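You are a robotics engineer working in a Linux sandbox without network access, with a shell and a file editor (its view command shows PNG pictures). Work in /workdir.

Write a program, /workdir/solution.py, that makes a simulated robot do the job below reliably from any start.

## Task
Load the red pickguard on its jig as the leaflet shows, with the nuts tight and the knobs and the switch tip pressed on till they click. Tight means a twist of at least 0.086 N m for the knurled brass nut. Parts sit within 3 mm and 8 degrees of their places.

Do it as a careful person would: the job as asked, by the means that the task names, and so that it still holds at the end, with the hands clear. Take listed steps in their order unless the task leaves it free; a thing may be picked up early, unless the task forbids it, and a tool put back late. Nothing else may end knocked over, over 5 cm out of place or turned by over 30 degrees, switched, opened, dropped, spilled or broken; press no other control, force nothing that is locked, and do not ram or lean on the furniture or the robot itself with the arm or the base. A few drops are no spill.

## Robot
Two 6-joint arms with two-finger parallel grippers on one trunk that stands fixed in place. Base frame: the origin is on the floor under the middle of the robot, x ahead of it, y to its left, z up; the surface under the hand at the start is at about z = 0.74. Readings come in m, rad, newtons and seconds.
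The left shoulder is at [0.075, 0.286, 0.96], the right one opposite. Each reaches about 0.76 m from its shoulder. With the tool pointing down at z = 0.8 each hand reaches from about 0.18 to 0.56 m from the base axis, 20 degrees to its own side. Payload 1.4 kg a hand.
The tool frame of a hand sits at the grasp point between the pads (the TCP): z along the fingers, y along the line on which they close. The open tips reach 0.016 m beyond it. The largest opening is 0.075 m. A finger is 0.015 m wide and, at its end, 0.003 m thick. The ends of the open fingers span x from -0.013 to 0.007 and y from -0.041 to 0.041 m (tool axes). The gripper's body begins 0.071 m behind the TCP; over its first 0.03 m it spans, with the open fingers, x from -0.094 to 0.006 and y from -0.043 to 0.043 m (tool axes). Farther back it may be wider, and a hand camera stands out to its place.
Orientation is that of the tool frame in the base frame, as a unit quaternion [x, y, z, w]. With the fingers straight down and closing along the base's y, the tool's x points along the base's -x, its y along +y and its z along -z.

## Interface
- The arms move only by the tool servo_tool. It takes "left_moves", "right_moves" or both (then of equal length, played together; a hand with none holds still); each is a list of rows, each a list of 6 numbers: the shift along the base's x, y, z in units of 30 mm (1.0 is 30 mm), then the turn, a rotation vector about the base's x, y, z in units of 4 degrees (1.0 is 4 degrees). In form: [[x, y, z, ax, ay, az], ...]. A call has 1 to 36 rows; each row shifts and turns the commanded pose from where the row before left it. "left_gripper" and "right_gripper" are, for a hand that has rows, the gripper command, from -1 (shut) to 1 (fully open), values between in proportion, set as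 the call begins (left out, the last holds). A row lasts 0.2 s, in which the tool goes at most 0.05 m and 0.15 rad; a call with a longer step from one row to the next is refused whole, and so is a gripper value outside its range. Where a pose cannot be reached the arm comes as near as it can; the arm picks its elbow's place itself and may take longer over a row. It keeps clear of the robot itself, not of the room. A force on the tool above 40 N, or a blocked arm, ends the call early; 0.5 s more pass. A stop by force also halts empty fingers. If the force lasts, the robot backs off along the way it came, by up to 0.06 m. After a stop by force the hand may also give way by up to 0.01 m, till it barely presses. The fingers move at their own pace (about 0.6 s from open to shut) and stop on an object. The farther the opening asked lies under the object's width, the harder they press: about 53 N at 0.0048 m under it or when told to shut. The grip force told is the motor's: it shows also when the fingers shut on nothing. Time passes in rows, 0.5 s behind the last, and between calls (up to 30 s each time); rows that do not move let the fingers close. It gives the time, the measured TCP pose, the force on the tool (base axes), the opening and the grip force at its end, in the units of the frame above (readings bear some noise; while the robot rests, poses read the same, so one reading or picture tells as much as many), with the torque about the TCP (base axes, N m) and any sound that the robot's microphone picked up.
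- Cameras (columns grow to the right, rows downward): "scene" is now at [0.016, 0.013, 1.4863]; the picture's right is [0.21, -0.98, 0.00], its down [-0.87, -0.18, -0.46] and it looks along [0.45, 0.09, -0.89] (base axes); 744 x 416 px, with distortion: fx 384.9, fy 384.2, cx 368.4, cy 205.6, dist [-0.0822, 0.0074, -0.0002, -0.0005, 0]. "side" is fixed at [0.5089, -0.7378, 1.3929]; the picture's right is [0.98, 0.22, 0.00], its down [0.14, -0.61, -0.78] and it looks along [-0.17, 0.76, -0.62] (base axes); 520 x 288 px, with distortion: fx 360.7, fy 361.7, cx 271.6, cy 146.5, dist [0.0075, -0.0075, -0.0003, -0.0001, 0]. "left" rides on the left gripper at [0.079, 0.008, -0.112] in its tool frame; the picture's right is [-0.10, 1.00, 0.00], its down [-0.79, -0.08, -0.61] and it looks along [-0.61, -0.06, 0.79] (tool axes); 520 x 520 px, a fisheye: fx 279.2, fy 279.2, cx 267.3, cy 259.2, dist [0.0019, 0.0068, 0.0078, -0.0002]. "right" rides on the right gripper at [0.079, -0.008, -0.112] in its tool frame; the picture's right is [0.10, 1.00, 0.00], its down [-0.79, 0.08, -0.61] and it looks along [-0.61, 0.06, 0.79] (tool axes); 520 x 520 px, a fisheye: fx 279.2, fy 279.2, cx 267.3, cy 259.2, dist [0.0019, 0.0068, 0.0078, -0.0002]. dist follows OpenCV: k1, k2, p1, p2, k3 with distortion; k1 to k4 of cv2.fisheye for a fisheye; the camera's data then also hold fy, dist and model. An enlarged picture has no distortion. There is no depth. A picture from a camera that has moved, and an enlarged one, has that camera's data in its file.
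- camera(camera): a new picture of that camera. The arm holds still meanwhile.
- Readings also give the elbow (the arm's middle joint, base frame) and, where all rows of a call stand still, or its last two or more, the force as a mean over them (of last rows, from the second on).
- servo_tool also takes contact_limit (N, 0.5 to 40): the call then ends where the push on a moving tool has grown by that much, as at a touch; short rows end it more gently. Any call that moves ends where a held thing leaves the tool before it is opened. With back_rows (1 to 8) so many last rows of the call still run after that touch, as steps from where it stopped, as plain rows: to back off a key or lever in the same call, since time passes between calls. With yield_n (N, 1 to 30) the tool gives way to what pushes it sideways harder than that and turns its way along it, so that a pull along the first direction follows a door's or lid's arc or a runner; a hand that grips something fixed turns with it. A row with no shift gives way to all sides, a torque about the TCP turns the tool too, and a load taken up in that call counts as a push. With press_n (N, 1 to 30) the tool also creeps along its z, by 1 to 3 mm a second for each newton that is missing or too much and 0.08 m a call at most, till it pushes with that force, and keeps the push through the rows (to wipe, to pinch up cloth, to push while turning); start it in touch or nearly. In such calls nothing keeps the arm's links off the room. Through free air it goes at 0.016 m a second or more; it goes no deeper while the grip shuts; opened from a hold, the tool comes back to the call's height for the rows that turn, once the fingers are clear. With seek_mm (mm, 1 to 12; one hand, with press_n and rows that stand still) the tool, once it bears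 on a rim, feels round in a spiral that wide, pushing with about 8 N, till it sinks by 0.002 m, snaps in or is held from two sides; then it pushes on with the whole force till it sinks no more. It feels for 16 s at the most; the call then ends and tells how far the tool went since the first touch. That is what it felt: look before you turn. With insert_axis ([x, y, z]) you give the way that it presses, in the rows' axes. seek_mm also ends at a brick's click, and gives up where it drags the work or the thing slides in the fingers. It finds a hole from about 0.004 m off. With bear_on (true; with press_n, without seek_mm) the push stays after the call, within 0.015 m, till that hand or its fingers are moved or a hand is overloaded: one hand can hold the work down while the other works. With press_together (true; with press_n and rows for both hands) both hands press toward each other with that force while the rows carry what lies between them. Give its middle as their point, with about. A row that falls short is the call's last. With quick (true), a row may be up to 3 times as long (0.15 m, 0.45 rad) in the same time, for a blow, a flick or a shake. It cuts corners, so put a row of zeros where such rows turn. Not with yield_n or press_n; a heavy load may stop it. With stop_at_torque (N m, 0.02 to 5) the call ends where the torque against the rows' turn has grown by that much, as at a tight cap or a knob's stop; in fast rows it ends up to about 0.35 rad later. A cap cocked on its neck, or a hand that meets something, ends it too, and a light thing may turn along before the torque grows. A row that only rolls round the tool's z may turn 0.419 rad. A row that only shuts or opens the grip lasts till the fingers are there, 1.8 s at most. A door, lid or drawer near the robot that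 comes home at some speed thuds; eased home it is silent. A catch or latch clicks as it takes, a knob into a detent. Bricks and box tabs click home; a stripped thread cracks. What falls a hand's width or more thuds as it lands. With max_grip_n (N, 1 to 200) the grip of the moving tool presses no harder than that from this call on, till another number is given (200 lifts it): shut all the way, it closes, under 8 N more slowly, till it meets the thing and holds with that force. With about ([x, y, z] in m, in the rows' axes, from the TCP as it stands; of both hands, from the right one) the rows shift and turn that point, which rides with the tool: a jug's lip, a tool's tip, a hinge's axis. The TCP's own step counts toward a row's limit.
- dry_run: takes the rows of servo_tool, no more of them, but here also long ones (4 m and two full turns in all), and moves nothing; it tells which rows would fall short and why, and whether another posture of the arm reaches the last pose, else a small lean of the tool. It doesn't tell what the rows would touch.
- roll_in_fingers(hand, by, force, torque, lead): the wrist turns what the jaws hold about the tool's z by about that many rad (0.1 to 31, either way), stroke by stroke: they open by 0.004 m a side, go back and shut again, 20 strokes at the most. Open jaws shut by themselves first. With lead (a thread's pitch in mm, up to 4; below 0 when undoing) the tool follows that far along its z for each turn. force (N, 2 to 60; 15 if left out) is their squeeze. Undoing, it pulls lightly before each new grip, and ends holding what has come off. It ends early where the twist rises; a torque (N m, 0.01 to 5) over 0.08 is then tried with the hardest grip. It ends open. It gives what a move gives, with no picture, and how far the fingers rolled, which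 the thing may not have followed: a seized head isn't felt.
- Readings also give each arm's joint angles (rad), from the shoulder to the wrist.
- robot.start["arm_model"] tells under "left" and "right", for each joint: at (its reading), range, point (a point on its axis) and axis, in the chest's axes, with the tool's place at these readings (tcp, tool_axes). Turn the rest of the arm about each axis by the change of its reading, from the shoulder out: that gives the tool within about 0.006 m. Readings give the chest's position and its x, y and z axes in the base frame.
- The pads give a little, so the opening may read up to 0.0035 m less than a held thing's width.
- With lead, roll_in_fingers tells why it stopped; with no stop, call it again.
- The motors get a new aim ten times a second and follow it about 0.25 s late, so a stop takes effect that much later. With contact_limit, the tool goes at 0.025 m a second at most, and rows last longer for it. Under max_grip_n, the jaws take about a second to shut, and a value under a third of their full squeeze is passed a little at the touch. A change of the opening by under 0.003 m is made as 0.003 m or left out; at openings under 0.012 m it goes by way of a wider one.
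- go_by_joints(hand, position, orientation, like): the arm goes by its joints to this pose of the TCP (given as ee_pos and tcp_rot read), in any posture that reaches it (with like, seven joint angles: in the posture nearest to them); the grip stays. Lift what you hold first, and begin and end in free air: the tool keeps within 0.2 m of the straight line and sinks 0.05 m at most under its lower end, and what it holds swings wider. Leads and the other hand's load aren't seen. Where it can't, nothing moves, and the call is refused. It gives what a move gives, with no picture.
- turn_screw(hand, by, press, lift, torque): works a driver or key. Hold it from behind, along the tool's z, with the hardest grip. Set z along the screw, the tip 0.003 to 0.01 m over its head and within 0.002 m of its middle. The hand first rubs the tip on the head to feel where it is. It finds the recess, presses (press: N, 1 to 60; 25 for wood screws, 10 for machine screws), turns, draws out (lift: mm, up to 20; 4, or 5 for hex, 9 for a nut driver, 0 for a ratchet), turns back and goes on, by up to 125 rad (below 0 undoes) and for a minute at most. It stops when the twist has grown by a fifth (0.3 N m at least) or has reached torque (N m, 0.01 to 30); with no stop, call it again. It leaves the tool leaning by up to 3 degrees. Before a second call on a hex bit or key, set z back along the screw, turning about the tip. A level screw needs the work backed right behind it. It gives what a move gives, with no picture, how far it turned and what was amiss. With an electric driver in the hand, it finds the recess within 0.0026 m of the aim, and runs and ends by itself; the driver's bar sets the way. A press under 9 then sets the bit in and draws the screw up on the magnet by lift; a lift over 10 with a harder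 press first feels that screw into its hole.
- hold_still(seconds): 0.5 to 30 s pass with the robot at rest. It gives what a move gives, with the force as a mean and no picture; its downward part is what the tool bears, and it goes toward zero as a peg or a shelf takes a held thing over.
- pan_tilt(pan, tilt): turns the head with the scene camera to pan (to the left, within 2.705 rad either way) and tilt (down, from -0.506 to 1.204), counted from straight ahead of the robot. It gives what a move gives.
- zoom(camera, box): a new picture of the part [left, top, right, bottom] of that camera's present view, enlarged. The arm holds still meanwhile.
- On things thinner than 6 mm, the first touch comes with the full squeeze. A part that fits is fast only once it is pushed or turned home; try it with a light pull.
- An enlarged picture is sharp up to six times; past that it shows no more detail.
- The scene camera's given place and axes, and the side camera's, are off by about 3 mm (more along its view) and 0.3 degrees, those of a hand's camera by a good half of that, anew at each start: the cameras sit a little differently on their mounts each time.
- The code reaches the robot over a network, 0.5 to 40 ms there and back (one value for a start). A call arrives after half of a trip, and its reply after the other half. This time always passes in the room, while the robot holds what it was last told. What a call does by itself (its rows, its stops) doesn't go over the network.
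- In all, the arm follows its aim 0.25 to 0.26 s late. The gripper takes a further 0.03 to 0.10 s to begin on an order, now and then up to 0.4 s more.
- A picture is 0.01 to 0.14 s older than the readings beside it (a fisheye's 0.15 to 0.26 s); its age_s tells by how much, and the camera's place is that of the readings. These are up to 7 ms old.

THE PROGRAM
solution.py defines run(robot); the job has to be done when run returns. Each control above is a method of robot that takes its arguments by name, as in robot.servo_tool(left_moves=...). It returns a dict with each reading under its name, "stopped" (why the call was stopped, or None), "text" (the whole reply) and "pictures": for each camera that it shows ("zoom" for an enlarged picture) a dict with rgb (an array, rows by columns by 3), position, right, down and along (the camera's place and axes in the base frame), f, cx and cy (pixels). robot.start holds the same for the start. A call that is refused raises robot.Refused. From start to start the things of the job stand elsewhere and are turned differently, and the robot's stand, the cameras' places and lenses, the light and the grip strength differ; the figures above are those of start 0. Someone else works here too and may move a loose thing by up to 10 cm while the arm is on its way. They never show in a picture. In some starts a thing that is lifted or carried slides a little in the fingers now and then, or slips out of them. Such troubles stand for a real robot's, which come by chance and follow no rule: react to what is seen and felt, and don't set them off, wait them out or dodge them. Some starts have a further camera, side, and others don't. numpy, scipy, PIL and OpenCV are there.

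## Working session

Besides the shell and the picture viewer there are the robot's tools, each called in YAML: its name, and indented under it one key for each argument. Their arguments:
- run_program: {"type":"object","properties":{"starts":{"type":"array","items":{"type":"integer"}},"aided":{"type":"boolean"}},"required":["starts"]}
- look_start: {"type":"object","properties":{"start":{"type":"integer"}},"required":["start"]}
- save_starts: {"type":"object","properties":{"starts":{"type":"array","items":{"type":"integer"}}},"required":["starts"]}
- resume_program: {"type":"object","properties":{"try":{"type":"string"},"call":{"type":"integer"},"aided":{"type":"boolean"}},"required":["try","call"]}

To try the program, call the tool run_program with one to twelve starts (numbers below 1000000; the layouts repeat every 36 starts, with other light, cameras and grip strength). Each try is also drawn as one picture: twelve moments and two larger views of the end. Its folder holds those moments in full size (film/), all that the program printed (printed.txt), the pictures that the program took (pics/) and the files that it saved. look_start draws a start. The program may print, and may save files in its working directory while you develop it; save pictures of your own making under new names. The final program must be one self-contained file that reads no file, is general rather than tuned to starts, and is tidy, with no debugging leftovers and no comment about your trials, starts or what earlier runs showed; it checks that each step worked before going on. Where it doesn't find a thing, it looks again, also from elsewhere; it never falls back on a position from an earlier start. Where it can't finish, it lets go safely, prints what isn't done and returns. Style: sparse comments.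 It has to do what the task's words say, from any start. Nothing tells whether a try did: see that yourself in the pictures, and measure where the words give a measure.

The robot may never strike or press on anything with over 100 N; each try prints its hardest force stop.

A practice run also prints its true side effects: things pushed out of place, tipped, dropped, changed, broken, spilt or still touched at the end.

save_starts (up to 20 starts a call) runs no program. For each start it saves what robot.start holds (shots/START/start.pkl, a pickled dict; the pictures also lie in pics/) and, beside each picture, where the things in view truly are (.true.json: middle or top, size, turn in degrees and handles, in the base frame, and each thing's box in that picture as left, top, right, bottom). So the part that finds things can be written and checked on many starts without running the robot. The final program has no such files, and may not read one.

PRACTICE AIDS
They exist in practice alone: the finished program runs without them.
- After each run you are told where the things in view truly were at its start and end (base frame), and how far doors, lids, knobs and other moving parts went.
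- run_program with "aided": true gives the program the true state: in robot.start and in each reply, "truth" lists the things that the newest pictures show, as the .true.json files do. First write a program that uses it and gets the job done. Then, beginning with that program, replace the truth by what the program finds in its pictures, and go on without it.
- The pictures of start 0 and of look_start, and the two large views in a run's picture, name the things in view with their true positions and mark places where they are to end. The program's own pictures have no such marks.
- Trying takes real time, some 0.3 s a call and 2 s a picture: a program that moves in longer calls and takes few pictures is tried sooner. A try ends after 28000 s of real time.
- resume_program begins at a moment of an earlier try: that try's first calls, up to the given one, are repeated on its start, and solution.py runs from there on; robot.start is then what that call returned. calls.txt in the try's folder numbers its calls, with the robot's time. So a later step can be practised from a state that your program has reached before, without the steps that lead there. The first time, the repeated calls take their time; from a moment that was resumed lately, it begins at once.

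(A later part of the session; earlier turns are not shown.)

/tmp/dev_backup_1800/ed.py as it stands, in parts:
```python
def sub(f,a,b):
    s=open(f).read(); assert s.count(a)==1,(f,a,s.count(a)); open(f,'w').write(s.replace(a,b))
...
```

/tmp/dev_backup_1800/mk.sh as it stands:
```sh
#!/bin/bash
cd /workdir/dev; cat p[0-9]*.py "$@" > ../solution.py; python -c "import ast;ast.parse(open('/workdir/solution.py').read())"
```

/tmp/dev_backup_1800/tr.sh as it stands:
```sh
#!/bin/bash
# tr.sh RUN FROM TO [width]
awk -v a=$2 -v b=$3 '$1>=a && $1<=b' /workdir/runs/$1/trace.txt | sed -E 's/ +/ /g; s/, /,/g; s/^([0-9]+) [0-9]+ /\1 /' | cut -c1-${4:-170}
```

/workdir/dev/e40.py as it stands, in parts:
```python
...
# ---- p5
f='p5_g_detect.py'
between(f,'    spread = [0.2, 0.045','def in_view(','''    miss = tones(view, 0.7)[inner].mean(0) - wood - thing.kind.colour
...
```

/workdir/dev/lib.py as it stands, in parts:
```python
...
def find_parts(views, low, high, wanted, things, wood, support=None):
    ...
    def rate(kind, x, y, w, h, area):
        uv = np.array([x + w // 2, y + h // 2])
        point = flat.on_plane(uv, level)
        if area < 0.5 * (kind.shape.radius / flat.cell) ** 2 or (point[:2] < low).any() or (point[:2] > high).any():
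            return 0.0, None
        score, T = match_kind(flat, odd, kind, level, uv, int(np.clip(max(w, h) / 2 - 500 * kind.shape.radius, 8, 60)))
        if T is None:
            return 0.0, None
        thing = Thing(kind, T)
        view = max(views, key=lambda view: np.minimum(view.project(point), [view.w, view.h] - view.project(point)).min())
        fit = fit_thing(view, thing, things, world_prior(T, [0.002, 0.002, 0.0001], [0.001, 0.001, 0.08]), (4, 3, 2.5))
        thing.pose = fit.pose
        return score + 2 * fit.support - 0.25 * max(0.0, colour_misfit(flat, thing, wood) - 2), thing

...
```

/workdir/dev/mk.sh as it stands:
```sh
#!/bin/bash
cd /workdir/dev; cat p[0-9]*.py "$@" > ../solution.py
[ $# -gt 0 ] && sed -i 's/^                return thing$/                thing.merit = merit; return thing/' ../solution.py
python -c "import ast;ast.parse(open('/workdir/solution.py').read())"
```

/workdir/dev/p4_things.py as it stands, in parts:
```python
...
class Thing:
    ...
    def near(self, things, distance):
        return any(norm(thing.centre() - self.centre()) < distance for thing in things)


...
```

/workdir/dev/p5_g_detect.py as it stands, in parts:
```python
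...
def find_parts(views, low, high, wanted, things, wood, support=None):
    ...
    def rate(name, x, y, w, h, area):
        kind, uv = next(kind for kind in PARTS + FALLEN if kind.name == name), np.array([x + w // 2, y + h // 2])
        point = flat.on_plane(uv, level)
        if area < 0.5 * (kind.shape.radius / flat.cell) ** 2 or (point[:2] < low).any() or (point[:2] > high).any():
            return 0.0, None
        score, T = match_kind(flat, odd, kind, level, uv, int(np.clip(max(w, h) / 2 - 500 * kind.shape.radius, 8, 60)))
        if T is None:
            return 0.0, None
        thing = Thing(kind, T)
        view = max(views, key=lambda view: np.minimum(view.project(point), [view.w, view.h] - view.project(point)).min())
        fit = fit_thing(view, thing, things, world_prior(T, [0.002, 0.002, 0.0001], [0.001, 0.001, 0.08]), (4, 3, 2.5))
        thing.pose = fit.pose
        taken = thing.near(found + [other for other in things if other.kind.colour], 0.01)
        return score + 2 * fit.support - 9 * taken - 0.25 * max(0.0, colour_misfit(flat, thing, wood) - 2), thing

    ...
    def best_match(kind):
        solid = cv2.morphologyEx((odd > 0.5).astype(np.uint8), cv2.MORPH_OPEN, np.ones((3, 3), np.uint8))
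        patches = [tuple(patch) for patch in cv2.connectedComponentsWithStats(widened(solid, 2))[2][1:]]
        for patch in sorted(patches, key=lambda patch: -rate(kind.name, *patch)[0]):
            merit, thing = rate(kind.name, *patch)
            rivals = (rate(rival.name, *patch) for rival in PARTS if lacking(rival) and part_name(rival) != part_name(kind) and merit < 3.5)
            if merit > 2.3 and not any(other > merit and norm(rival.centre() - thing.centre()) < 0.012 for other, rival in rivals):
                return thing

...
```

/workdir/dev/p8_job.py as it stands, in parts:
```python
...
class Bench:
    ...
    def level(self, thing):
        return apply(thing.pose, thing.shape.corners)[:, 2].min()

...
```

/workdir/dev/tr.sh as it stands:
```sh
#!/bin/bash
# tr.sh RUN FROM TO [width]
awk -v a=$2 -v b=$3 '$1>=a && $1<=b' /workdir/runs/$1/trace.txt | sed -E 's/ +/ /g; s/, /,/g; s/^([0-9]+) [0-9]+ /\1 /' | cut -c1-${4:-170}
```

run_program:
  starts: [17,15,0,2]

```text
start 17: the program ran to its end; ended at 259 s after 103 calls; force stops 0; side effects: none; picture: runs/035_start17/film.png
truly, at the start (base frame, m): red pickguard middle [0.522, 0.432, 0.763], turned -90.0 degrees; bare single coil middle [0.651, -0.033, 0.749], turned -96.0 degrees; cream coil cover middle [0.644, -0.161, 0.749], turned -113.0 degrees; new potentiometer middle [0.531, -0.139, 0.758], turned -131.0 degrees; bare single coil middle [0.576, -0.045, 0.749], turned -5.0 degrees; cream coil cover middle [0.577, -0.169, 0.749], turned -88.0 degrees; new potentiometer middle [0.459, 0.019, 0.758], turned -45.0 degrees; bare single coil middle [0.777, -0.084, 0.749], turned 121.0 degrees; cream coil cover middle [0.472, -0.177, 0.749], turned 73.0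 degrees; new potentiometer middle [0.579, 0.017, 0.758], turned 59.0 degrees; green blade switch middle [0.343, 0.502, 0.763], turned 96.0 degrees; knurled brass nut middle [0.322, -0.141, 0.742], turned 20.0 degrees; chrome dome knob middle [0.313, -0.052, 0.749], turned 47.0 degrees; chrome dome knob middle [0.433, -0.113, 0.749], turned -94.0 degrees; knurled brass nut middle [0.407, 0.028, 0.742], turned -18.0 degrees; chrome dome knob middle [0.431, -0.072, 0.749], turned -27.0 degrees
truly, at the end (base frame, m): red pickguard middle [0.522, 0.432, 0.763], turned -90.0 degrees; bare single coil middle [0.651, -0.033, 0.749], turned -96.0 degrees; cream coil cover middle [0.522, 0.033, 0.749], turned 180.0 degrees; new potentiometer middle [0.531, -0.139, 0.758], turned -131.0 degrees; bare single coil middle [0.576, -0.045, 0.749], turned -5.0 degrees; cream coil cover middle [0.577, -0.169, 0.749], turned -88.0 degrees; new potentiometer middle [0.459, 0.019, 0.758], turned -45.0 degrees; bare single coil middle [0.667, -0.111, 0.749], turned 133.0 degrees; cream coil cover middle [0.472, -0.177, 0.749], turned 73.0 degrees; new potentiometer middle [0.579, 0.017, 0.758], turned 59.0 degrees; green blade switch middle [0.343, 0.502, 0.763], turned 96.0 degrees; knurled brass nut middle [0.322, -0.141, 0.742], turned 20.0 degrees; chrome dome knob middle [0.313, -0.052, 0.749], turned 47.0 degrees; chrome dome knob middle [0.433, -0.113, 0.749], turned -94.0 degrees; knurled brass nut middle [0.407, 0.028, 0.742], turned -18.0 degrees; chrome dome knob middle [0.431, -0.072, 0.749], turned -27.0 degrees
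53 slide coil [775.0, -84.0]
67   to [728.4, -128.4]
67 slide coil [728.4, -128.4]
81   to [661.1, -114.8]
81 fetch cover [641.6, -160.1] 2.2261362994403715
101   to [521.0, 32.7]
103 259 real 288 cpu 61

start 15: the program ran to its end; ended at 222 s after 78 calls; force stops 0; side effects: none; picture: runs/035_start15/film.png
truly, at the start (base frame, m): red pickguard middle [0.525, 0.278, 0.763], turned -92.0 degrees; bare single coil middle [0.658, -0.178, 0.749], turned -87.0 degrees; cream coil cover middle [0.719, -0.333, 0.749], turned 75.0 degrees; new potentiometer middle [0.324, 0.095, 0.758], turned 129.0 degrees; bare single coil middle [0.557, -0.151, 0.749], turned -88.0 degrees; cream coil cover middle [0.618, -0.312, 0.749], turned 44.0 degrees; new potentiometer middle [0.506, -0.191, 0.758], turned 31.0 degrees; bare single coil middle [0.425, -0.14, 0.749], turned -112.0 degrees; cream coil cover middle [0.607, -0.219, 0.749], turned -73.0 degrees; new potentiometer middle [0.325, -0.039, 0.758], turned 24.0 degrees; green blade switch middle [0.345, 0.292, 0.763], turned -73.0 degrees; knurled brass nut middle [0.543, -0.285, 0.742], turned -150.0 degrees; chrome dome knob middle [0.428, -0.239, 0.749], turned -170.0 degrees; knurled brass nut middle [0.444, -0.285, 0.742], turned 19.0 degrees; chrome dome knob middle [0.347, -0.338, 0.749], turned 77.0 degrees; knurled brass nut middle [0.319, -0.236, 0.742], turned -50.0 degrees
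truly, at the end (base frame, m): red pickguard middle [0.525, 0.278, 0.763], turned -92.0 degrees; bare single coil middle [0.658, -0.178, 0.749], turned -87.0 degrees; cream coil cover middle [0.679, -0.306, 0.749], turned 70.0 degrees; new potentiometer middle [0.324, 0.095, 0.758], turned 129.0 degrees; bare single coil middle [0.557, -0.151, 0.749], turned -88.0 degrees; cream coil cover middle [0.618, -0.312, 0.749], turned 44.0 degrees; new potentiometer middle [0.506, -0.191, 0.758], turned 31.0 degrees; bare single coil middle [0.425, -0.14, 0.749], turned -112.0 degrees; cream coil cover middle [0.607, -0.219, 0.749], turned -73.0 degrees; new potentiometer middle [0.325, -0.039, 0.758], turned 24.0 degrees; green blade switch middle [0.345, 0.292, 0.763], turned -73.0 degrees; knurled brass nut middle [0.543, -0.285, 0.742], turned -150.0 degrees; chrome dome knob middle [0.428, -0.239, 0.749], turned -170.0 degrees; knurled brass nut middle [0.444, -0.285, 0.742], turned 19.0 degrees; chrome dome knob middle [0.347, -0.338, 0.749], turned 77.0 degrees; knurled brass nut middle [0.319, -0.236, 0.742], turned -50.0 degrees
56 slide cover [725.1, -331.7]
64   to [710.4, -329.4]
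64 slide cover [710.4, -329.4]
76   to [685.4, -305.8]
78 222 real 254 cpu 66

start 0: the program ran to its end; ended at 160 s after 62 calls; force stops 0; side effects: none; picture: runs/035_start0/film.png
truly, at the start (base frame, m): red pickguard middle [0.336, 0.334, 0.763], turned -89.0 degrees; bare single coil middle [0.489, -0.122, 0.749], turned -69.0 degrees; cream coil cover middle [0.674, -0.242, 0.749], turned 7.0 degrees; new potentiometer middle [0.387, -0.071, 0.758], turned 92.0 degrees; bare single coil middle [0.433, -0.094, 0.749], turned -97.0 degrees; cream coil cover middle [0.468, -0.241, 0.749], turned -102.0 degrees; new potentiometer middle [0.18, -0.272, 0.758], turned -175.0 degrees; bare single coil middle [0.295, -0.294, 0.749], turned 91.0 degrees; cream coil cover middle [0.355, -0.145, 0.749], turned -92.0 degrees; new potentiometer middle [0.402, -0.261, 0.758], turned -156.0 degrees; green blade switch middle [0.195, 0.403, 0.763], turned -89.0 degrees; knurled brass nut middle [0.251, -0.253, 0.742], turned -164.0 degrees; chrome dome knob middle [0.316, -0.182, 0.749], turned -19.0 degrees; knurled brass nut middle [0.194, -0.032, 0.742], turned 162.0 degrees; chrome dome knob middle [0.25, -0.186, 0.749], turned -86.0 degrees; knurled brass nut middle [0.17, -0.149, 0.742], turned 170.0 degrees
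truly, at the end (base frame, m): red pickguard middle [0.336, 0.334, 0.763], turned -89.0 degrees; bare single coil middle [0.489, -0.122, 0.749], turned -69.0 degrees; cream coil cover middle [0.674, -0.242, 0.749], turned 7.0 degrees; new potentiometer middle [0.387, -0.071, 0.758], turned 92.0 degrees; bare single coil middle [0.433, -0.094, 0.749], turned -97.0 degrees; cream coil cover middle [0.468, -0.241, 0.749], turned -102.0 degrees; new potentiometer middle [0.18, -0.272, 0.758], turned -175.0 degrees; bare single coil middle [0.295, -0.294, 0.749], turned 91.0 degrees; cream coil cover middle [0.355, -0.145, 0.749], turned -92.0 degrees; new potentiometer middle [0.402, -0.261, 0.758], turned -156.0 degrees; green blade switch middle [0.195, 0.403, 0.763], turned -89.0 degrees; knurled brass nut middle [0.251, -0.253, 0.742], turned -164.0 degrees; chrome dome knob middle [0.316, -0.182, 0.749], turned -19.0 degrees; knurled brass nut middle [0.194, -0.032, 0.742], turned 162.0 degrees; chrome dome knob middle [0.25, -0.186, 0.749], turned -86.0 degrees; knurled brass nut middle [0.17, -0.149, 0.742], turned 170.0 degrees
62 160 real 193 cpu 39

start 2: the program ran to its end; ended at 223 s after 97 calls; force stops 0; side effects: none; picture: runs/035_start2/film.png
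truly, at the start (base frame, m): red pickguard middle [0.461, 0.425, 0.763], turned -85.0 degrees; bare single coil middle [0.565, 0.009, 0.749], turned -112.0 degrees; cream coil cover middle [0.74, -0.095, 0.749], turned 71.0 degrees; new potentiometer middle [0.275, 0.084, 0.758], turned -39.0 degrees; bare single coil middle [0.545, -0.102, 0.749], turned 164.0 degrees; cream coil cover middle [0.395, -0.191, 0.749], turned 0.0 degrees; new potentiometer middle [0.66, -0.087, 0.758], turned -77.0 degrees; bare single coil middle [0.482, -0.004, 0.749], turned -87.0 degrees; cream coil cover middle [0.534, -0.186, 0.749], turned 167.0 degrees; new potentiometer middle [0.362, -0.04, 0.758], turned 126.0 degrees; green blade switch middle [0.315, 0.485, 0.763], turned -85.0 degrees; knurled brass nut middle [0.425, 0.028, 0.742], turned -96.0 degrees; chrome dome knob middle [0.451, -0.078, 0.749], turned -75.0 degrees; knurled brass nut middle [0.288, 0.19, 0.742], turned 142.0 degrees; chrome dome knob middle [0.352, -0.098, 0.749], turned 168.0 degrees; knurled brass nut middle [0.381, 0.005, 0.742], turned -125.0 degrees
truly, at the end (base frame, m): red pickguard middle [0.461, 0.425, 0.763], turned -85.0 degrees; bare single coil middle [0.565, 0.009, 0.749], turned -112.0 degrees; cream coil cover middle [0.427, -0.023, 0.749], turned 149.0 degrees; new potentiometer middle [0.275, 0.084, 0.758], turned -39.0 degrees; bare single coil middle [0.545, -0.102, 0.749], turned 164.0 degrees; cream coil cover middle [0.395, -0.191, 0.749], turned 0.0 degrees; new potentiometer middle [0.66, -0.087, 0.758], turned -77.0 degrees; bare single coil middle [0.482, -0.004, 0.749], turned -87.0 degrees; cream coil cover middle [0.534, -0.186, 0.749], turned 167.0 degrees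; new potentiometer middle [0.362, -0.04, 0.758], turned 126.0 degrees; green blade switch middle [0.315, 0.485, 0.763], turned -85.0 degrees; knurled brass nut middle [0.425, 0.028, 0.742], turned -96.0 degrees; chrome dome knob middle [0.451, -0.078, 0.749], turned -75.0 degrees; knurled brass nut middle [0.288, 0.19, 0.742], turned 142.0 degrees; chrome dome knob middle [0.352, -0.098, 0.749], turned 168.0 degrees; knurled brass nut middle [0.381, 0.005, 0.742], turned -125.0 degrees
55 slide cover [739.7, -95.6]
68   to [688.0, -112.1]
68 fetch cover [688.0, -112.1] 2.64368888628125
96   to [425.8, -23.0]
97 223 real 241 cpu 44
```

```bash
cd /workdir/dev; ./tr.sh 035_start0 0 70 900 | grep 'survey\|look_round' | cut -c1-700;  ./tr.sh 035_start2 68 97 150 | grep -v 'fit match\| move ' | head -30
```

```text
18 survey (10) jig [371.6,86.4,770.0] pickgua(336,336,761|1) coil(487,-120,740|111) coil(432,-92,740|83) coil(294,-292,740|91) cover(353,-143,740|88) cover(466,-240,740|78) cover(672,-241,740|7) switch(194,397,740|91) pot(385,-73,740|92) pot(403,-258,740|-150) knob(314,-180,740|0) knob(582,-195,740|-0) knob(249,-184,740|-0) nut(249,-251,740|-0) nut(192,-30,740|-0) lying s(401,234,740|2) nut(404,235,740|-0) stand(336,336,761|1) leaflet(549,95,740|-1) bar(203,-150,740|90) MISSING ['pot']
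61 look_round (2) pickgua(336,336,761|1) coil(487,-120,740|111) coil(432,-92,740|83) coil(294,-292,740|91) cover(353,-143,740|88) cover(466,-240,740|78) cover(672,-241,740|7) switch(194,397,740|91) pot(385,-73,740|92) pot(403,-258,740|-150) knob(314,-180,740|0) knob(582,-195,740|-0) knob(249,-184,740|-0) nut(249,-251,740|-0) nut(192,-30,740|-0) lying s(401,234,740|2) nut(404,235,740|-0) pot(182,-272,740|-60) stand(336,336,761|1) leaflet(549,95,740|-1) bar(203,-150,740|90) MISSING []
68 inspect (3) cover [688.0,-112.1,740.4] 67
68 slide (13) SLID
68 PRINT to [688.0,-112.1]
68 PRINT fetch cover [688.0,-112.1] 2.64368888628125
68 TEST fetch
68 PICK cover right [688.0,-112.1,740.4] w 70.4 lean 55 via [423.4,-24.8]
75 settle (4) err 0.4 at [0.3,0.1,0.8] [0.3,-0.1,0.0]
77 settle (0) err 0.2 at [0.1,0.1,0.5] [0.3,-0.1,-0.4]
85 settle (6) err 0.3 at [-0.0,-0.3,-1.7] [0.0,0.3,0.4]
86 grip (1) 68.9
88 fit see_held sup 0.45 n 136 [0.1,-0.4,1.1] [0.6,1.0,-0.1]
93 grip (1) 75.0
96 inspect (2) cover [425.8,-23.0,739.4] 149
96 PRINT to [425.8,-23.0]
97 real 241 cpu 44
```

```bash
cd /workdir/dev; python - <<'E'
from ed import *
sub('p5_g_detect.py',"        taken = thing.near(found + [other for other in things if other.kind.colour], 0.01)\n        return score + 2 * fit.support - 9 * taken - 0.25","        return score + 2 * fit.support - 0.25")
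sub('p5_g_detect.py',"            merit, thing = rate(kind.name, *patch)\n","            merit, thing = rate(kind.name, *patch)\n            if merit < 2.3 or thing.near(found + [other for other in things if other.kind.colour], 0.01):\n                continue\n")
sub('p5_g_detect.py',"            if merit > 2.3 and not any(","            if not any(")
E
./mk.sh d_log.py d_spy.py d_main.py; python t22.py 035 0 | cut -c1-600
```

```text
0 oil4.2 oil4.1 oil3.9 ver4.0 ver3.8 ver3.7 tch2.4 pot3.1 pot2.9 nob3.0 nob2.9 nob2.9 nut3.7 nut3.0 tip3.9 ['pot', 'nut'] 
```

run_program:
  starts: [36,38,42,44,47,48,51,52,53,37]

```text
start 36: the program ran to its end; ended at 1058 s after 510 calls; force stops 0; side effects: none; picture: runs/036_start36/film.png
truly, at the start (base frame, m): red pickguard middle [0.336, 0.334, 0.763], turned -89.0 degrees; bare single coil middle [0.489, -0.122, 0.749], turned -69.0 degrees; cream coil cover middle [0.674, -0.242, 0.749], turned 7.0 degrees; new potentiometer middle [0.387, -0.071, 0.758], turned 92.0 degrees; bare single coil middle [0.433, -0.094, 0.749], turned -97.0 degrees; cream coil cover middle [0.468, -0.241, 0.749], turned -102.0 degrees; new potentiometer middle [0.18, -0.272, 0.758], turned -175.0 degrees; bare single coil middle [0.295, -0.294, 0.749], turned 91.0 degrees; cream coil cover middle [0.355, -0.145, 0.749], turned -92.0 degrees; new potentiometer middle [0.402, -0.261, 0.758], turned -156.0 degrees; green blade switch middle [0.195, 0.403, 0.763], turned -89.0 degrees; knurled brass nut middle [0.251, -0.253, 0.742], turned -164.0 degrees; chrome dome knob middle [0.316, -0.182, 0.749], turned -19.0 degrees; knurled brass nut middle [0.194, -0.032, 0.742], turned 162.0 degrees; chrome dome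 knob middle [0.25, -0.186, 0.749], turned -86.0 degrees; knurled brass nut middle [0.17, -0.149, 0.742], turned 170.0 degrees
truly, at the end (base frame, m): red pickguard middle [0.336, 0.334, 0.763], turned -89.0 degrees; bare single coil middle [0.335, 0.119, 0.771], turned -100.0 degrees; cream coil cover middle [0.334, 0.118, 0.774], turned 80.0 degrees; new potentiometer middle [0.335, 0.042, 0.78], turned -89.0 degrees; bare single coil middle [0.394, 0.119, 0.771], turned -90.0 degrees; cream coil cover middle [0.394, 0.119, 0.774], turned 90.0 degrees; new potentiometer middle [0.167, -0.279, 0.758], turned 178.0 degrees; bare single coil middle [0.455, 0.12, 0.771], turned 90.0 degrees; cream coil cover middle [0.454, 0.12, 0.774], turned -90.0 degrees; new potentiometer middle [0.29, 0.033, 0.78], turned -91.0 degrees; green blade switch middle [0.195, 0.403, 0.763], turned -89.0 degrees; knurled brass nut middle [0.251, -0.253, 0.742], turned -164.0 degrees; chrome dome knob middle [0.316, -0.182, 0.749], turned -19.0 degrees; knurled brass nut middle [0.194, -0.032, 0.742], turned 162.0 degrees; chrome dome knob middle [0.25, -0.186, 0.749], turned -86.0 degrees; knurled brass nut middle [0.17, -0.149, 0.742], turned 170.0 degrees
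281 Trouble: the fingers did not close on the pot
359 Trouble: the right arm was stopped on its way
401 Trouble: the right arm was stopped on its way
419 Trouble: the right arm was stopped on its way
437 Trouble: the right arm was stopped on its way
455 Trouble: the right arm was stopped on its way
473 Trouble: the right arm was stopped on its way
490 Trouble: there is no clear way for the right arm
505 Trouble: the right arm was stopped on its way
505 Stopped: the right arm was stopped on its way
510 Not done: pot, switch, pickguard, nut, nut, nut, knob, knob, knob, switch tip
510 1058 real 1338 cpu 502

start 38: the program ran to its end; ended at 1973 s after 1997 calls; force stops 0; side effects: none; picture: runs/036_start38/film.png
truly, at the start (base frame, m): red pickguard middle [0.461, 0.425, 0.763], turned -85.0 degrees; bare single coil middle [0.565, 0.009, 0.749], turned -112.0 degrees; cream coil cover middle [0.74, -0.095, 0.749], turned 71.0 degrees; new potentiometer middle [0.275, 0.084, 0.758], turned -39.0 degrees; bare single coil middle [0.545, -0.102, 0.749], turned 164.0 degrees; cream coil cover middle [0.395, -0.191, 0.749], turned 0.0 degrees; new potentiometer middle [0.66, -0.087, 0.758], turned -77.0 degrees; bare single coil middle [0.482, -0.004, 0.749], turned -87.0 degrees; cream coil cover middle [0.534, -0.186, 0.749], turned 167.0 degrees; new potentiometer middle [0.362, -0.04, 0.758], turned 126.0 degrees; green blade switch middle [0.315, 0.485, 0.763], turned -85.0 degrees; knurled brass nut middle [0.425, 0.028, 0.742], turned -96.0 degrees; chrome dome knob middle [0.451, -0.078, 0.749], turned -75.0 degrees; knurled brass nut middle [0.288, 0.19, 0.742], turned 142.0 degrees; chrome dome knob middle [0.352, -0.098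, 0.749], turned 168.0 degrees; knurled brass nut middle [0.381, 0.005, 0.742], turned -125.0 degrees
truly, at the end (base frame, m): red pickguard middle [0.461, 0.425, 0.763], turned -85.0 degrees; bare single coil middle [0.435, 0.22, 0.771], turned -100.0 degrees; cream coil cover middle [0.494, -0.162, 0.749], turned -1.0 degrees; new potentiometer middle [0.275, 0.084, 0.758], turned -39.0 degrees; bare single coil middle [0.494, 0.219, 0.771], turned 90.0 degrees; cream coil cover middle [0.554, 0.22, 0.774], turned -90.0 degrees; new potentiometer middle [0.64, -0.067, 0.758], turned -101.0 degrees; bare single coil middle [0.554, 0.22, 0.771], turned -90.0 degrees; cream coil cover middle [0.494, 0.22, 0.774], turned 90.0 degrees; new potentiometer middle [0.362, -0.04, 0.758], turned 126.0 degrees; green blade switch middle [0.315, 0.485, 0.763], turned -85.0 degrees; knurled brass nut middle [0.425, 0.028, 0.742], turned -96.0 degrees; chrome dome knob middle [0.451, -0.078, 0.749], turned -75.0 degrees; knurled brass nut middle [0.288, 0.19, 0.742], turned 142.0 degrees; chrome dome knob middle [0.352, -0.098, 0.749], turned 168.0 degrees; knurled brass nut middle [0.381, 0.005, 0.742], turned -125.0 degrees
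261 Trouble: the fingers did not close on the cover
533 Trouble: the cover does not go into its place
815 Trouble: the cover does not go into its place
1115 Trouble: the cover does not go into its place
1420 Trouble: the cover does not go into its place
1696 Trouble: the cover does not go into its place
1988 Trouble: the cover does not go into its place
1988 Stopped: the cover does not go into its place
1997 Not done: cover, pot, pot, pot, switch, pickguard, nut, nut, nut, knob, knob, knob, switch tip
1997 1973 real 1975 cpu 181

start 42: the program ran to its end; ended at 3380 s after 2972 calls; force stops 0; side effects: none; picture: runs/036_start42/film.png
truly, at the start (base frame, m): red pickguard middle [0.422, 0.332, 0.763], turned -90.0 degrees; bare single coil middle [0.538, -0.105, 0.749], turned -90.0 degrees; cream coil cover middle [0.623, -0.239, 0.749], turned -86.0 degrees; new potentiometer middle [0.353, -0.122, 0.758], turned 93.0 degrees; bare single coil middle [0.571, -0.225, 0.749], turned -115.0 degrees; cream coil cover middle [0.487, -0.245, 0.749], turned -109.0 degrees; new potentiometer middle [0.384, -0.293, 0.758], turned 117.0 degrees; bare single coil middle [0.46, -0.121, 0.749], turned 29.0 degrees; cream coil cover middle [0.314, -0.289, 0.749], turned 105.0 degrees; new potentiometer middle [0.281, -0.044, 0.758], turned 49.0 degrees; green blade switch middle [0.216, 0.121, 0.763], turned -69.0 degrees; knurled brass nut middle [0.384, -0.215, 0.742], turned -79.0 degrees; chrome dome knob middle [0.418, -0.232, 0.749], turned -14.0 degrees; knurled brass nut middle [0.214, -0.066, 0.742], turned 53.0 degrees; chrome dome knob middle [0.315, -0.181, 0.749], turned -102.0 degrees; knurled brass nut middle [0.433, -0.188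, 0.742], turned 137.0 degrees
truly, at the end (base frame, m): red pickguard middle [0.422, 0.084, 0.777], turned -90.0 degrees; bare single coil middle [0.445, 0.119, 0.771], turned -90.0 degrees; cream coil cover middle [0.385, 0.119, 0.774], turned -101.0 degrees; new potentiometer middle [0.34, 0.033, 0.78], turned -90.0 degrees; bare single coil middle [0.385, 0.119, 0.771], turned -101.0 degrees; cream coil cover middle [0.445, 0.119, 0.774], turned -91.0 degrees; new potentiometer middle [0.305, 0.007, 0.78], turned -93.0 degrees; bare single coil middle [0.505, 0.118, 0.771], turned 89.0 degrees; cream coil cover middle [0.505, 0.119, 0.774], turned 90.0 degrees; new potentiometer middle [0.385, 0.043, 0.78], turned -93.0 degrees; green blade switch middle [0.437, 0.027, 0.769], turned -140.0 degrees; knurled brass nut middle [0.34, 0.036, 0.781], turned 19.0 degrees; chrome dome knob middle [0.305, 0.01, 0.793], turned 20.0 degrees; knurled brass nut middle [0.385, 0.046, 0.781], turned 130.0 degrees; chrome dome knob middle [0.34, 0.036, 0.793], turned -83.0 degrees; knurled brass nut middle [0.305, 0.01, 0.781], turned -165.0 degrees
204 Trouble: the cover is not where it was
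369 Trouble: the pot is not to be found
1565 Trouble: the switch tip does not go into its place
1857 Trouble: the switch tip does not go into its place
1860 Trouble: the left arm was stopped on its way
2150 Trouble: the switch tip does not go into its place
2429 Trouble: the switch tip does not go into its place
2700 Trouble: the switch tip does not go into its place
2963 Trouble: the switch tip does not go into its place
2963 Stopped: the switch tip does not go into its place
2972 Not done: switch tip
2972 3380 real 3829 cpu 282

start 44: the program ran to its end; ended at 2266 s after 1612 calls; force stops 0; side effects: none; picture: runs/036_start44/film.png
truly, at the start (base frame, m): red pickguard middle [0.467, 0.322, 0.763], turned -89.0 degrees; bare single coil middle [0.605, -0.148, 0.749], turned -93.0 degrees; cream coil cover middle [0.558, -0.275, 0.749], turned -141.0 degrees; new potentiometer middle [0.493, -0.122, 0.758], turned -141.0 degrees; bare single coil middle [0.708, -0.219, 0.749], turned 47.0 degrees; cream coil cover middle [0.277, -0.005, 0.749], turned 86.0 degrees; new potentiometer middle [0.276, 0.073, 0.758], turned -158.0 degrees; bare single coil middle [0.395, -0.083, 0.749], turned -79.0 degrees; cream coil cover middle [0.557, -0.18, 0.749], turned -88.0 degrees; new potentiometer middle [0.412, -0.281, 0.758], turned -168.0 degrees; green blade switch middle [0.29, 0.344, 0.763], turned 85.0 degrees; knurled brass nut middle [0.273, 0.231, 0.742], turned 107.0 degrees; chrome dome knob middle [0.292, -0.289, 0.749], turned 123.0 degrees; knurled brass nut middle [0.44, -0.177, 0.742], turned -41.0 degrees; chrome dome knob middle [0.399, -0.159, 0.749], turned 70.0 degrees; knurled brass nut middle [0.366, -0.209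, 0.742], turned 148.0 degrees
truly, at the end (base frame, m): red pickguard middle [0.472, 0.084, 0.777], turned -90.0 degrees; bare single coil middle [0.495, 0.119, 0.771], turned -91.0 degrees; cream coil cover middle [0.435, 0.119, 0.774], turned -101.0 degrees; new potentiometer middle [0.355, 0.007, 0.78], turned -93.0 degrees; bare single coil middle [0.435, 0.118, 0.771], turned -100.0 degrees; cream coil cover middle [0.555, 0.118, 0.774], turned -91.0 degrees; new potentiometer middle [0.435, 0.043, 0.78], turned -93.0 degrees; bare single coil middle [0.555, 0.118, 0.771], turned -91.0 degrees; cream coil cover middle [0.495, 0.119, 0.774], turned -91.0 degrees; new potentiometer middle [0.39, 0.033, 0.78], turned -93.0 degrees; green blade switch middle [0.488, 0.027, 0.769], turned -140.0 degrees; knurled brass nut middle [0.435, 0.046, 0.781], turned 135.0 degrees; chrome dome knob middle [0.435, 0.046, 0.793], turned -154.0 degrees; knurled brass nut middle [0.355, 0.01, 0.781], turned 103.0 degrees; chrome dome knob middle [0.39, 0.036, 0.793], turned 86.0 degrees; knurled brass nut middle [0.39, 0.036, 0.781], turned 145.0 degrees
686 Trouble: the fingers did not close on the nut
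719 Trouble: the nut is not where it was
1348 Trouble: the right arm was stopped on its way
1434 Trouble: the switch tip does not click
1437 Trouble: the switch tip is not where it was
1482 Trouble: the left arm was stopped
1488 Trouble: the switch tip is not where it was
1604 Trouble: the left arm was stopped
1610 Trouble: the switch tip is not where it was
1610 Stopped: the switch tip is not where it was
1612 Not done: switch tip
1612 2266 real 2372 cpu 169

start 47: the program ran to its end; ended at 3050 s after 2683 calls; force stops 0; side effects: none; picture: runs/036_start47/film.png
truly, at the start (base frame, m): red pickguard middle [0.436, 0.378, 0.763], turned -89.0 degrees; bare single coil middle [0.535, -0.015, 0.749], turned -26.0 degrees; cream coil cover middle [0.602, -0.132, 0.749], turned 6.0 degrees; new potentiometer middle [0.232, 0.159, 0.758], turned 31.0 degrees; bare single coil middle [0.501, -0.202, 0.749], turned -141.0 degrees; cream coil cover middle [0.395, -0.071, 0.749], turned -19.0 degrees; new potentiometer middle [0.235, 0.07, 0.758], turned 34.0 degrees; bare single coil middle [0.602, -0.21, 0.749], turned -78.0 degrees; cream coil cover middle [0.422, -0.219, 0.749], turned -82.0 degrees; new potentiometer middle [0.716, -0.118, 0.758], turned -111.0 degrees; green blade switch middle [0.257, 0.311, 0.763], turned 64.0 degrees; knurled brass nut middle [0.469, -0.093, 0.742], turned -36.0 degrees; chrome dome knob middle [0.377, -0.149, 0.749], turned 151.0 degrees; knurled brass nut middle [0.237, 0.225, 0.742], turned 139.0 degrees; chrome dome knob middle [0.209, -0.145, 0.749], turned -103.0 degrees; knurled brass nut middle [0.345, -0.188, 0.742], turned -77.0 degrees
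truly, at the end (base frame, m): red pickguard middle [0.422, 0.134, 0.777], turned -90.0 degrees; bare single coil middle [0.445, 0.169, 0.771], turned -91.0 degrees; cream coil cover middle [0.385, 0.169, 0.774], turned 79.0 degrees; new potentiometer middle [0.385, 0.093, 0.78], turned -91.0 degrees; bare single coil middle [0.505, 0.168, 0.771], turned -91.0 degrees; cream coil cover middle [0.505, 0.169, 0.774], turned -91.0 degrees; new potentiometer middle [0.34, 0.083, 0.78], turned -90.0 degrees; bare single coil middle [0.385, 0.169, 0.771], turned -101.0 degrees; cream coil cover middle [0.445, 0.169, 0.774], turned -91.0 degrees; green blade switch middle [0.437, 0.077, 0.769], turned 40.0 degrees; knurled brass nut middle [0.306, 0.06, 0.781], turned 131.0 degrees; chrome dome knob middle [0.306, 0.06, 0.793], turned 179.0 degrees; knurled brass nut middle [0.385, 0.096, 0.781], turned -165.0 degrees; chrome dome knob middle [0.385, 0.096, 0.793], turned 173.0 degrees; knurled brass nut middle [0.34, 0.086, 0.781], turned 63.0 degrees; chrome dome knob middle [0.34, 0.086, 0.793], turned 125.0 degrees
1784 Trouble: the switch tip does not go into its place
1805 Trouble: the switch tip is not where it was
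2071 Trouble: the switch tip does not go into its place
2093 Trouble: the left arm was stopped on its way
2108 Trouble: the left arm was stopped on its way
2369 Trouble: the switch tip does not go into its place
2673 Trouble: the switch tip does not go into its place
2673 Stopped: the switch tip does not go into its place
2683 Not done: switch tip
2683 3050 real 3619 cpu 229

start 48: the program ran to its end; ended at 4167 s after 3029 calls; force stops 0; side effects: none; picture: runs/036_start48/film.png
truly, at the start (base frame, m): red pickguard middle [0.416, 0.27, 0.763], turned -80.0 degrees; bare single coil middle [0.554, -0.155, 0.749], turned -97.0 degrees; cream coil cover middle [0.497, -0.235, 0.749], turned -15.0 degrees; new potentiometer middle [0.335, -0.22, 0.758], turned -176.0 degrees; bare single coil middle [0.51, -0.143, 0.749], turned -91.0 degrees; cream coil cover middle [0.615, -0.297, 0.749], turned 12.0 degrees; new potentiometer middle [0.282, -0.342, 0.758], turned -173.0 degrees; bare single coil middle [0.388, -0.142, 0.749], turned -101.0 degrees; cream coil cover middle [0.536, -0.315, 0.749], turned -98.0 degrees; new potentiometer middle [0.417, -0.244, 0.758], turned -14.0 degrees; green blade switch middle [0.23, 0.261, 0.763], turned 79.0 degrees; knurled brass nut middle [0.307, -0.269, 0.742], turned 135.0 degrees; chrome dome knob middle [0.323, -0.177, 0.749], turned -62.0 degrees; knurled brass nut middle [0.24, 0.08, 0.742], turned -55.0 degrees; chrome dome knob middle [0.569, -0.238, 0.749], turned -125.0 degrees; knurled brass nut middle [0.288, -0.188, 0.742], turned 21.0 degrees
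truly, at the end (base frame, m): red pickguard middle [0.422, 0.034, 0.777], turned -90.0 degrees; bare single coil middle [0.385, 0.069, 0.771], turned -100.0 degrees; cream coil cover middle [0.505, 0.069, 0.774], turned 90.0 degrees; new potentiometer middle [0.34, -0.017, 0.78], turned -90.0 degrees; bare single coil middle [0.445, 0.069, 0.771], turned -90.0 degrees; cream coil cover middle [0.385, 0.069, 0.774], turned 80.0 degrees; new potentiometer middle [0.385, -0.007, 0.78], turned -93.0 degrees; bare single coil middle [0.505, 0.069, 0.771], turned -91.0 degrees; cream coil cover middle [0.445, 0.069, 0.774], turned 90.0 degrees; new potentiometer middle [0.305, -0.043, 0.78], turned -93.0 degrees; green blade switch middle [0.437, -0.023, 0.769], turned -140.0 degrees; knurled brass nut middle [0.307, -0.269, 0.742], turned 135.0 degrees; chrome dome knob middle [0.323, -0.177, 0.749], turned -62.0 degrees; knurled brass nut middle [0.386, -0.004, 0.781], turned 9.0 degrees; chrome dome knob middle [0.569, -0.238, 0.749], turned -125.0 degrees; knurled brass nut middle [0.34, -0.013, 0.781], turned -17.0 degrees
546 Trouble: the pot does not go into its place
549 Trouble: the right arm was stopped on its way
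1146 Trouble: the nut does not get tight
1438 Trouble: the nut does not get tight
1725 Trouble: the fingers did not close on the nut
2041 Trouble: the nut does not get tight
2364 Trouble: the nut does not get tight
2680 Trouble: the nut does not get tight
3023 Trouble: the nut does not get tight
3023 Stopped: the nut does not get tight
3029 Not done: nut, nut, knob, knob, knob, switch tip
3029 4167 real 4742 cpu 118

start 51: the program ran to its end; ended at 1227 s after 896 calls; force stops 0; side effects: none; picture: runs/036_start51/film.png
truly, at the start (base frame, m): red pickguard middle [0.525, 0.278, 0.763], turned -92.0 degrees; bare single coil middle [0.658, -0.178, 0.749], turned -87.0 degrees; cream coil cover middle [0.719, -0.333, 0.749], turned 75.0 degrees; new potentiometer middle [0.324, 0.095, 0.758], turned 129.0 degrees; bare single coil middle [0.557, -0.151, 0.749], turned -88.0 degrees; cream coil cover middle [0.618, -0.312, 0.749], turned 44.0 degrees; new potentiometer middle [0.506, -0.191, 0.758], turned 31.0 degrees; bare single coil middle [0.425, -0.14, 0.749], turned -112.0 degrees; cream coil cover middle [0.607, -0.219, 0.749], turned -73.0 degrees; new potentiometer middle [0.325, -0.039, 0.758], turned 24.0 degrees; green blade switch middle [0.345, 0.292, 0.763], turned -73.0 degrees; knurled brass nut middle [0.543, -0.285, 0.742], turned -150.0 degrees; chrome dome knob middle [0.428, -0.239, 0.749], turned -170.0 degrees; knurled brass nut middle [0.444, -0.285, 0.742], turned 19.0 degrees; chrome dome knob middle [0.347, -0.338, 0.749], turned 77.0 degrees; knurled brass nut middle [0.319, -0.236, 0.742], turned -50.0 degrees
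truly, at the end (base frame, m): red pickguard middle [0.523, 0.034, 0.777], turned -90.0 degrees; bare single coil middle [0.485, 0.069, 0.771], turned -101.0 degrees; cream coil cover middle [0.486, 0.069, 0.774], turned -101.0 degrees; new potentiometer middle [0.44, -0.017, 0.78], turned -90.0 degrees; bare single coil middle [0.545, 0.069, 0.771], turned -90.0 degrees; cream coil cover middle [0.546, 0.069, 0.774], turned -91.0 degrees; new potentiometer middle [0.405, -0.043, 0.78], turned -88.0 degrees; bare single coil middle [0.605, 0.068, 0.771], turned -90.0 degrees; cream coil cover middle [0.606, 0.068, 0.774], turned -91.0 degrees; new potentiometer middle [0.485, -0.007, 0.78], turned -94.0 degrees; green blade switch middle [0.537, -0.024, 0.769], turned -140.0 degrees; knurled brass nut middle [0.543, -0.285, 0.742], turned -150.0 degrees; chrome dome knob middle [0.428, -0.239, 0.749], turned -170.0 degrees; knurled brass nut middle [0.444, -0.285, 0.742], turned 19.0 degrees; chrome dome knob middle [0.347, -0.338, 0.749], turned 77.0 degrees; knurled brass nut middle [0.486, -0.004, 0.781], turned -156.0 degrees
678 Trouble: the fingers did not close on the nut
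682 Trouble: the right arm was stopped
700 Trouble: the fingers did not close on the nut
812 Trouble: the fingers did not close on the nut
835 Trouble: the fingers did not close on the nut
889 Trouble: the fingers did not close on the nut
893 Trouble: the right arm was stopped
893 Stopped: the right arm was stopped
896 Not done: nut, nut, nut, knob, knob, knob, switch tip
896 1227 real 1343 cpu 89

start 52: the program ran to its end; ended at 3008 s after 2438 calls; force stops 0; side effects: none; picture: runs/036_start52/film.png
truly, at the start (base frame, m): red pickguard middle [0.475, 0.349, 0.763], turned -91.0 degrees; bare single coil middle [0.591, -0.095, 0.749], turned -107.0 degrees; cream coil cover middle [0.632, -0.235, 0.749], turned -138.0 degrees; new potentiometer middle [0.292, 0.013, 0.758], turned -93.0 degrees; bare single coil middle [0.429, -0.101, 0.749], turned -27.0 degrees; cream coil cover middle [0.525, -0.127, 0.749], turned 126.0 degrees; new potentiometer middle [0.282, 0.104, 0.758], turned 143.0 degrees; bare single coil middle [0.455, -0.036, 0.749], turned 179.0 degrees; cream coil cover middle [0.527, -0.287, 0.749], turned -94.0 degrees; new potentiometer middle [0.697, -0.155, 0.758], turned 74.0 degrees; green blade switch middle [0.303, 0.204, 0.763], turned 119.0 degrees; knurled brass nut middle [0.348, -0.243, 0.742], turned -51.0 degrees; chrome dome knob middle [0.53, -0.209, 0.749], turned -16.0 degrees; knurled brass nut middle [0.366, -0.198, 0.742], turned 160.0 degrees; chrome dome knob middle [0.715, -0.221, 0.749], turned 64.0 degrees; knurled brass nut middle [0.401, -0.183, 0.742], turned -23.0 degrees
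truly, at the end (base frame, m): red pickguard middle [0.472, 0.084, 0.777], turned -90.0 degrees; bare single coil middle [0.435, 0.119, 0.771], turned -100.0 degrees; cream coil cover middle [0.435, 0.119, 0.774], turned -100.0 degrees; new potentiometer middle [0.39, 0.033, 0.78], turned -93.0 degrees; bare single coil middle [0.555, 0.119, 0.771], turned -91.0 degrees; cream coil cover middle [0.555, 0.119, 0.774], turned 90.0 degrees; new potentiometer middle [0.435, 0.043, 0.78], turned -92.0 degrees; bare single coil middle [0.495, 0.119, 0.771], turned -91.0 degrees; cream coil cover middle [0.495, 0.119, 0.774], turned 90.0 degrees; new potentiometer middle [0.355, 0.007, 0.78], turned -93.0 degrees; green blade switch middle [0.487, 0.027, 0.769], turned 40.0 degrees; knurled brass nut middle [0.435, 0.046, 0.781], turned 64.0 degrees; chrome dome knob middle [0.39, 0.036, 0.793], turned 14.0 degrees; knurled brass nut middle [0.39, 0.036, 0.781], turned -79.0 degrees; chrome dome knob middle [0.355, 0.01, 0.793], turned 50.0 degrees; knurled brass nut middle [0.355, 0.01, 0.781], turned 137.0 degrees
156 Trouble: the fingers did not close on the coil
215 Trouble: the coil is not where it was
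586 Trouble: the pot does not go into its place
870 Trouble: the pot does not go into its place
1209 Trouble: the pot does not go into its place
1339 Trouble: the pot can't be brought to the jig
2438 Done: the pickguard is loaded.
2438 3008 real 3137 cpu 280

start 53: the program ran to its end; ended at 3395 s after 2928 calls; force stops 0; side effects: none; picture: runs/036_start53/film.png
truly, at the start (base frame, m): red pickguard middle [0.522, 0.432, 0.763], turned -90.0 degrees; bare single coil middle [0.651, -0.033, 0.749], turned -96.0 degrees; cream coil cover middle [0.644, -0.161, 0.749], turned -113.0 degrees; new potentiometer middle [0.531, -0.139, 0.758], turned -131.0 degrees; bare single coil middle [0.576, -0.045, 0.749], turned -5.0 degrees; cream coil cover middle [0.577, -0.169, 0.749], turned -88.0 degrees; new potentiometer middle [0.459, 0.018, 0.758], turned -45.0 degrees; bare single coil middle [0.777, -0.084, 0.749], turned 121.0 degrees; cream coil cover middle [0.472, -0.177, 0.749], turned 73.0 degrees; new potentiometer middle [0.579, 0.017, 0.758], turned 59.0 degrees; green blade switch middle [0.343, 0.502, 0.763], turned 96.0 degrees; knurled brass nut middle [0.322, -0.141, 0.742], turned 20.0 degrees; chrome dome knob middle [0.313, -0.052, 0.749], turned 47.0 degrees; chrome dome knob middle [0.433, -0.113, 0.749], turned -94.0 degrees; knurled brass nut middle [0.407, 0.027, 0.742], turned -18.0 degrees; chrome dome knob middle [0.431, -0.072, 0.749], turned -27.0 degrees
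truly, at the end (base frame, m): red pickguard middle [0.522, 0.184, 0.777], turned -90.0 degrees; bare single coil middle [0.545, 0.219, 0.771], turned -90.0 degrees; cream coil cover middle [0.485, 0.219, 0.774], turned -100.0 degrees; new potentiometer middle [0.44, 0.133, 0.78], turned -93.0 degrees; bare single coil middle [0.605, 0.218, 0.771], turned -91.0 degrees; cream coil cover middle [0.545, 0.218, 0.774], turned -90.0 degrees; new potentiometer middle [0.485, 0.143, 0.78], turned -93.0 degrees; bare single coil middle [0.485, 0.219, 0.771], turned 79.0 degrees; cream coil cover middle [0.605, 0.218, 0.774], turned 90.0 degrees; new potentiometer middle [0.405, 0.107, 0.78], turned -94.0 degrees; green blade switch middle [0.537, 0.127, 0.769], turned 40.0 degrees; knurled brass nut middle [0.485, 0.146, 0.781], turned -73.0 degrees; chrome dome knob middle [0.485, 0.146, 0.793], turned -36.0 degrees; chrome dome knob middle [0.406, 0.11, 0.793], turned -139.0 degrees; knurled brass nut middle [0.44, 0.136, 0.781], turned 71.0 degrees; chrome dome knob middle [0.44, 0.136, 0.793], turned -120.0 degrees
389 Trouble: the fingers did not close on the cover
661 Trouble: the pot does not go into its place
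906 Trouble: the pot does not go into its place
1502 Trouble: the fingers did not close on the nut
2132 Trouble: the switch tip does not go into its place
2465 Trouble: the switch tip does not go into its place
2773 Trouble: the switch tip does not go into its place
2928 Done: the pickguard is loaded.
2928 3395 real 3866 cpu 240

start 37: the program ran to its end; ended at 2161 s after 1711 calls; force stops 0; side effects: none; picture: runs/036_start37/film.png
truly, at the start (base frame, m): red pickguard middle [0.422, 0.382, 0.763], turned -90.0 degrees; bare single coil middle [0.55, -0.064, 0.749], turned -104.0 degrees; cream coil cover middle [0.369, -0.038, 0.749], turned -79.0 degrees; new potentiometer middle [0.487, -0.099, 0.758], turned 79.0 degrees; bare single coil middle [0.633, -0.134, 0.749], turned -113.0 degrees; cream coil cover middle [0.531, -0.196, 0.749], turned -96.0 degrees; new potentiometer middle [0.226, 0.188, 0.758], turned 21.0 degrees; bare single coil middle [0.414, -0.043, 0.749], turned -86.0 degrees; cream coil cover middle [0.335, -0.175, 0.749], turned 104.0 degrees; new potentiometer middle [0.244, 0.058, 0.758], turned -98.0 degrees; green blade switch middle [0.236, 0.428, 0.763], turned 55.0 degrees; knurled brass nut middle [0.281, -0.168, 0.756], turned 115.0 degrees; chrome dome knob middle [0.28, -0.229, 0.749], turned -93.0 degrees; knurled brass nut middle [0.449, -0.142, 0.742], turned -27.0 degrees; chrome dome knob middle [0.235, -0.225, 0.749], turned 170.0 degrees; knurled brass nut middle [0.237, -0.003, 0.742], turned -96.0 degrees
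truly, at the end (base frame, m): red pickguard middle [0.422, 0.134, 0.777], turned -90.0 degrees; bare single coil middle [0.445, 0.169, 0.771], turned -91.0 degrees; cream coil cover middle [0.445, 0.169, 0.774], turned -91.0 degrees; new potentiometer middle [0.305, 0.057, 0.78], turned -92.0 degrees; bare single coil middle [0.385, 0.169, 0.771], turned -101.0 degrees; cream coil cover middle [0.385, 0.169, 0.774], turned -101.0 degrees; new potentiometer middle [0.385, 0.093, 0.78], turned -92.0 degrees; bare single coil middle [0.505, 0.168, 0.771], turned -91.0 degrees; cream coil cover middle [0.506, 0.168, 0.774], turned 89.0 degrees; new potentiometer middle [0.34, 0.083, 0.78], turned -93.0 degrees; green blade switch middle [0.437, 0.077, 0.769], turned 40.0 degrees; knurled brass nut middle [0.34, 0.086, 0.781], turned 153.0 degrees; chrome dome knob middle [0.34, 0.086, 0.793], turned -138.0 degrees; chrome dome knob middle [0.385, 0.096, 0.793], turned 36.0 degrees; knurled brass nut middle [0.385, 0.096, 0.781], turned -28.0 degrees; chrome dome knob middle [0.305, 0.06, 0.793], turned -128.0 degrees
842 Trouble: the fingers did not close on the nut
1507 Trouble: the switch tip does not go into its place
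1711 Done: the pickguard is loaded.
1711 2161 real 2295 cpu 120
```

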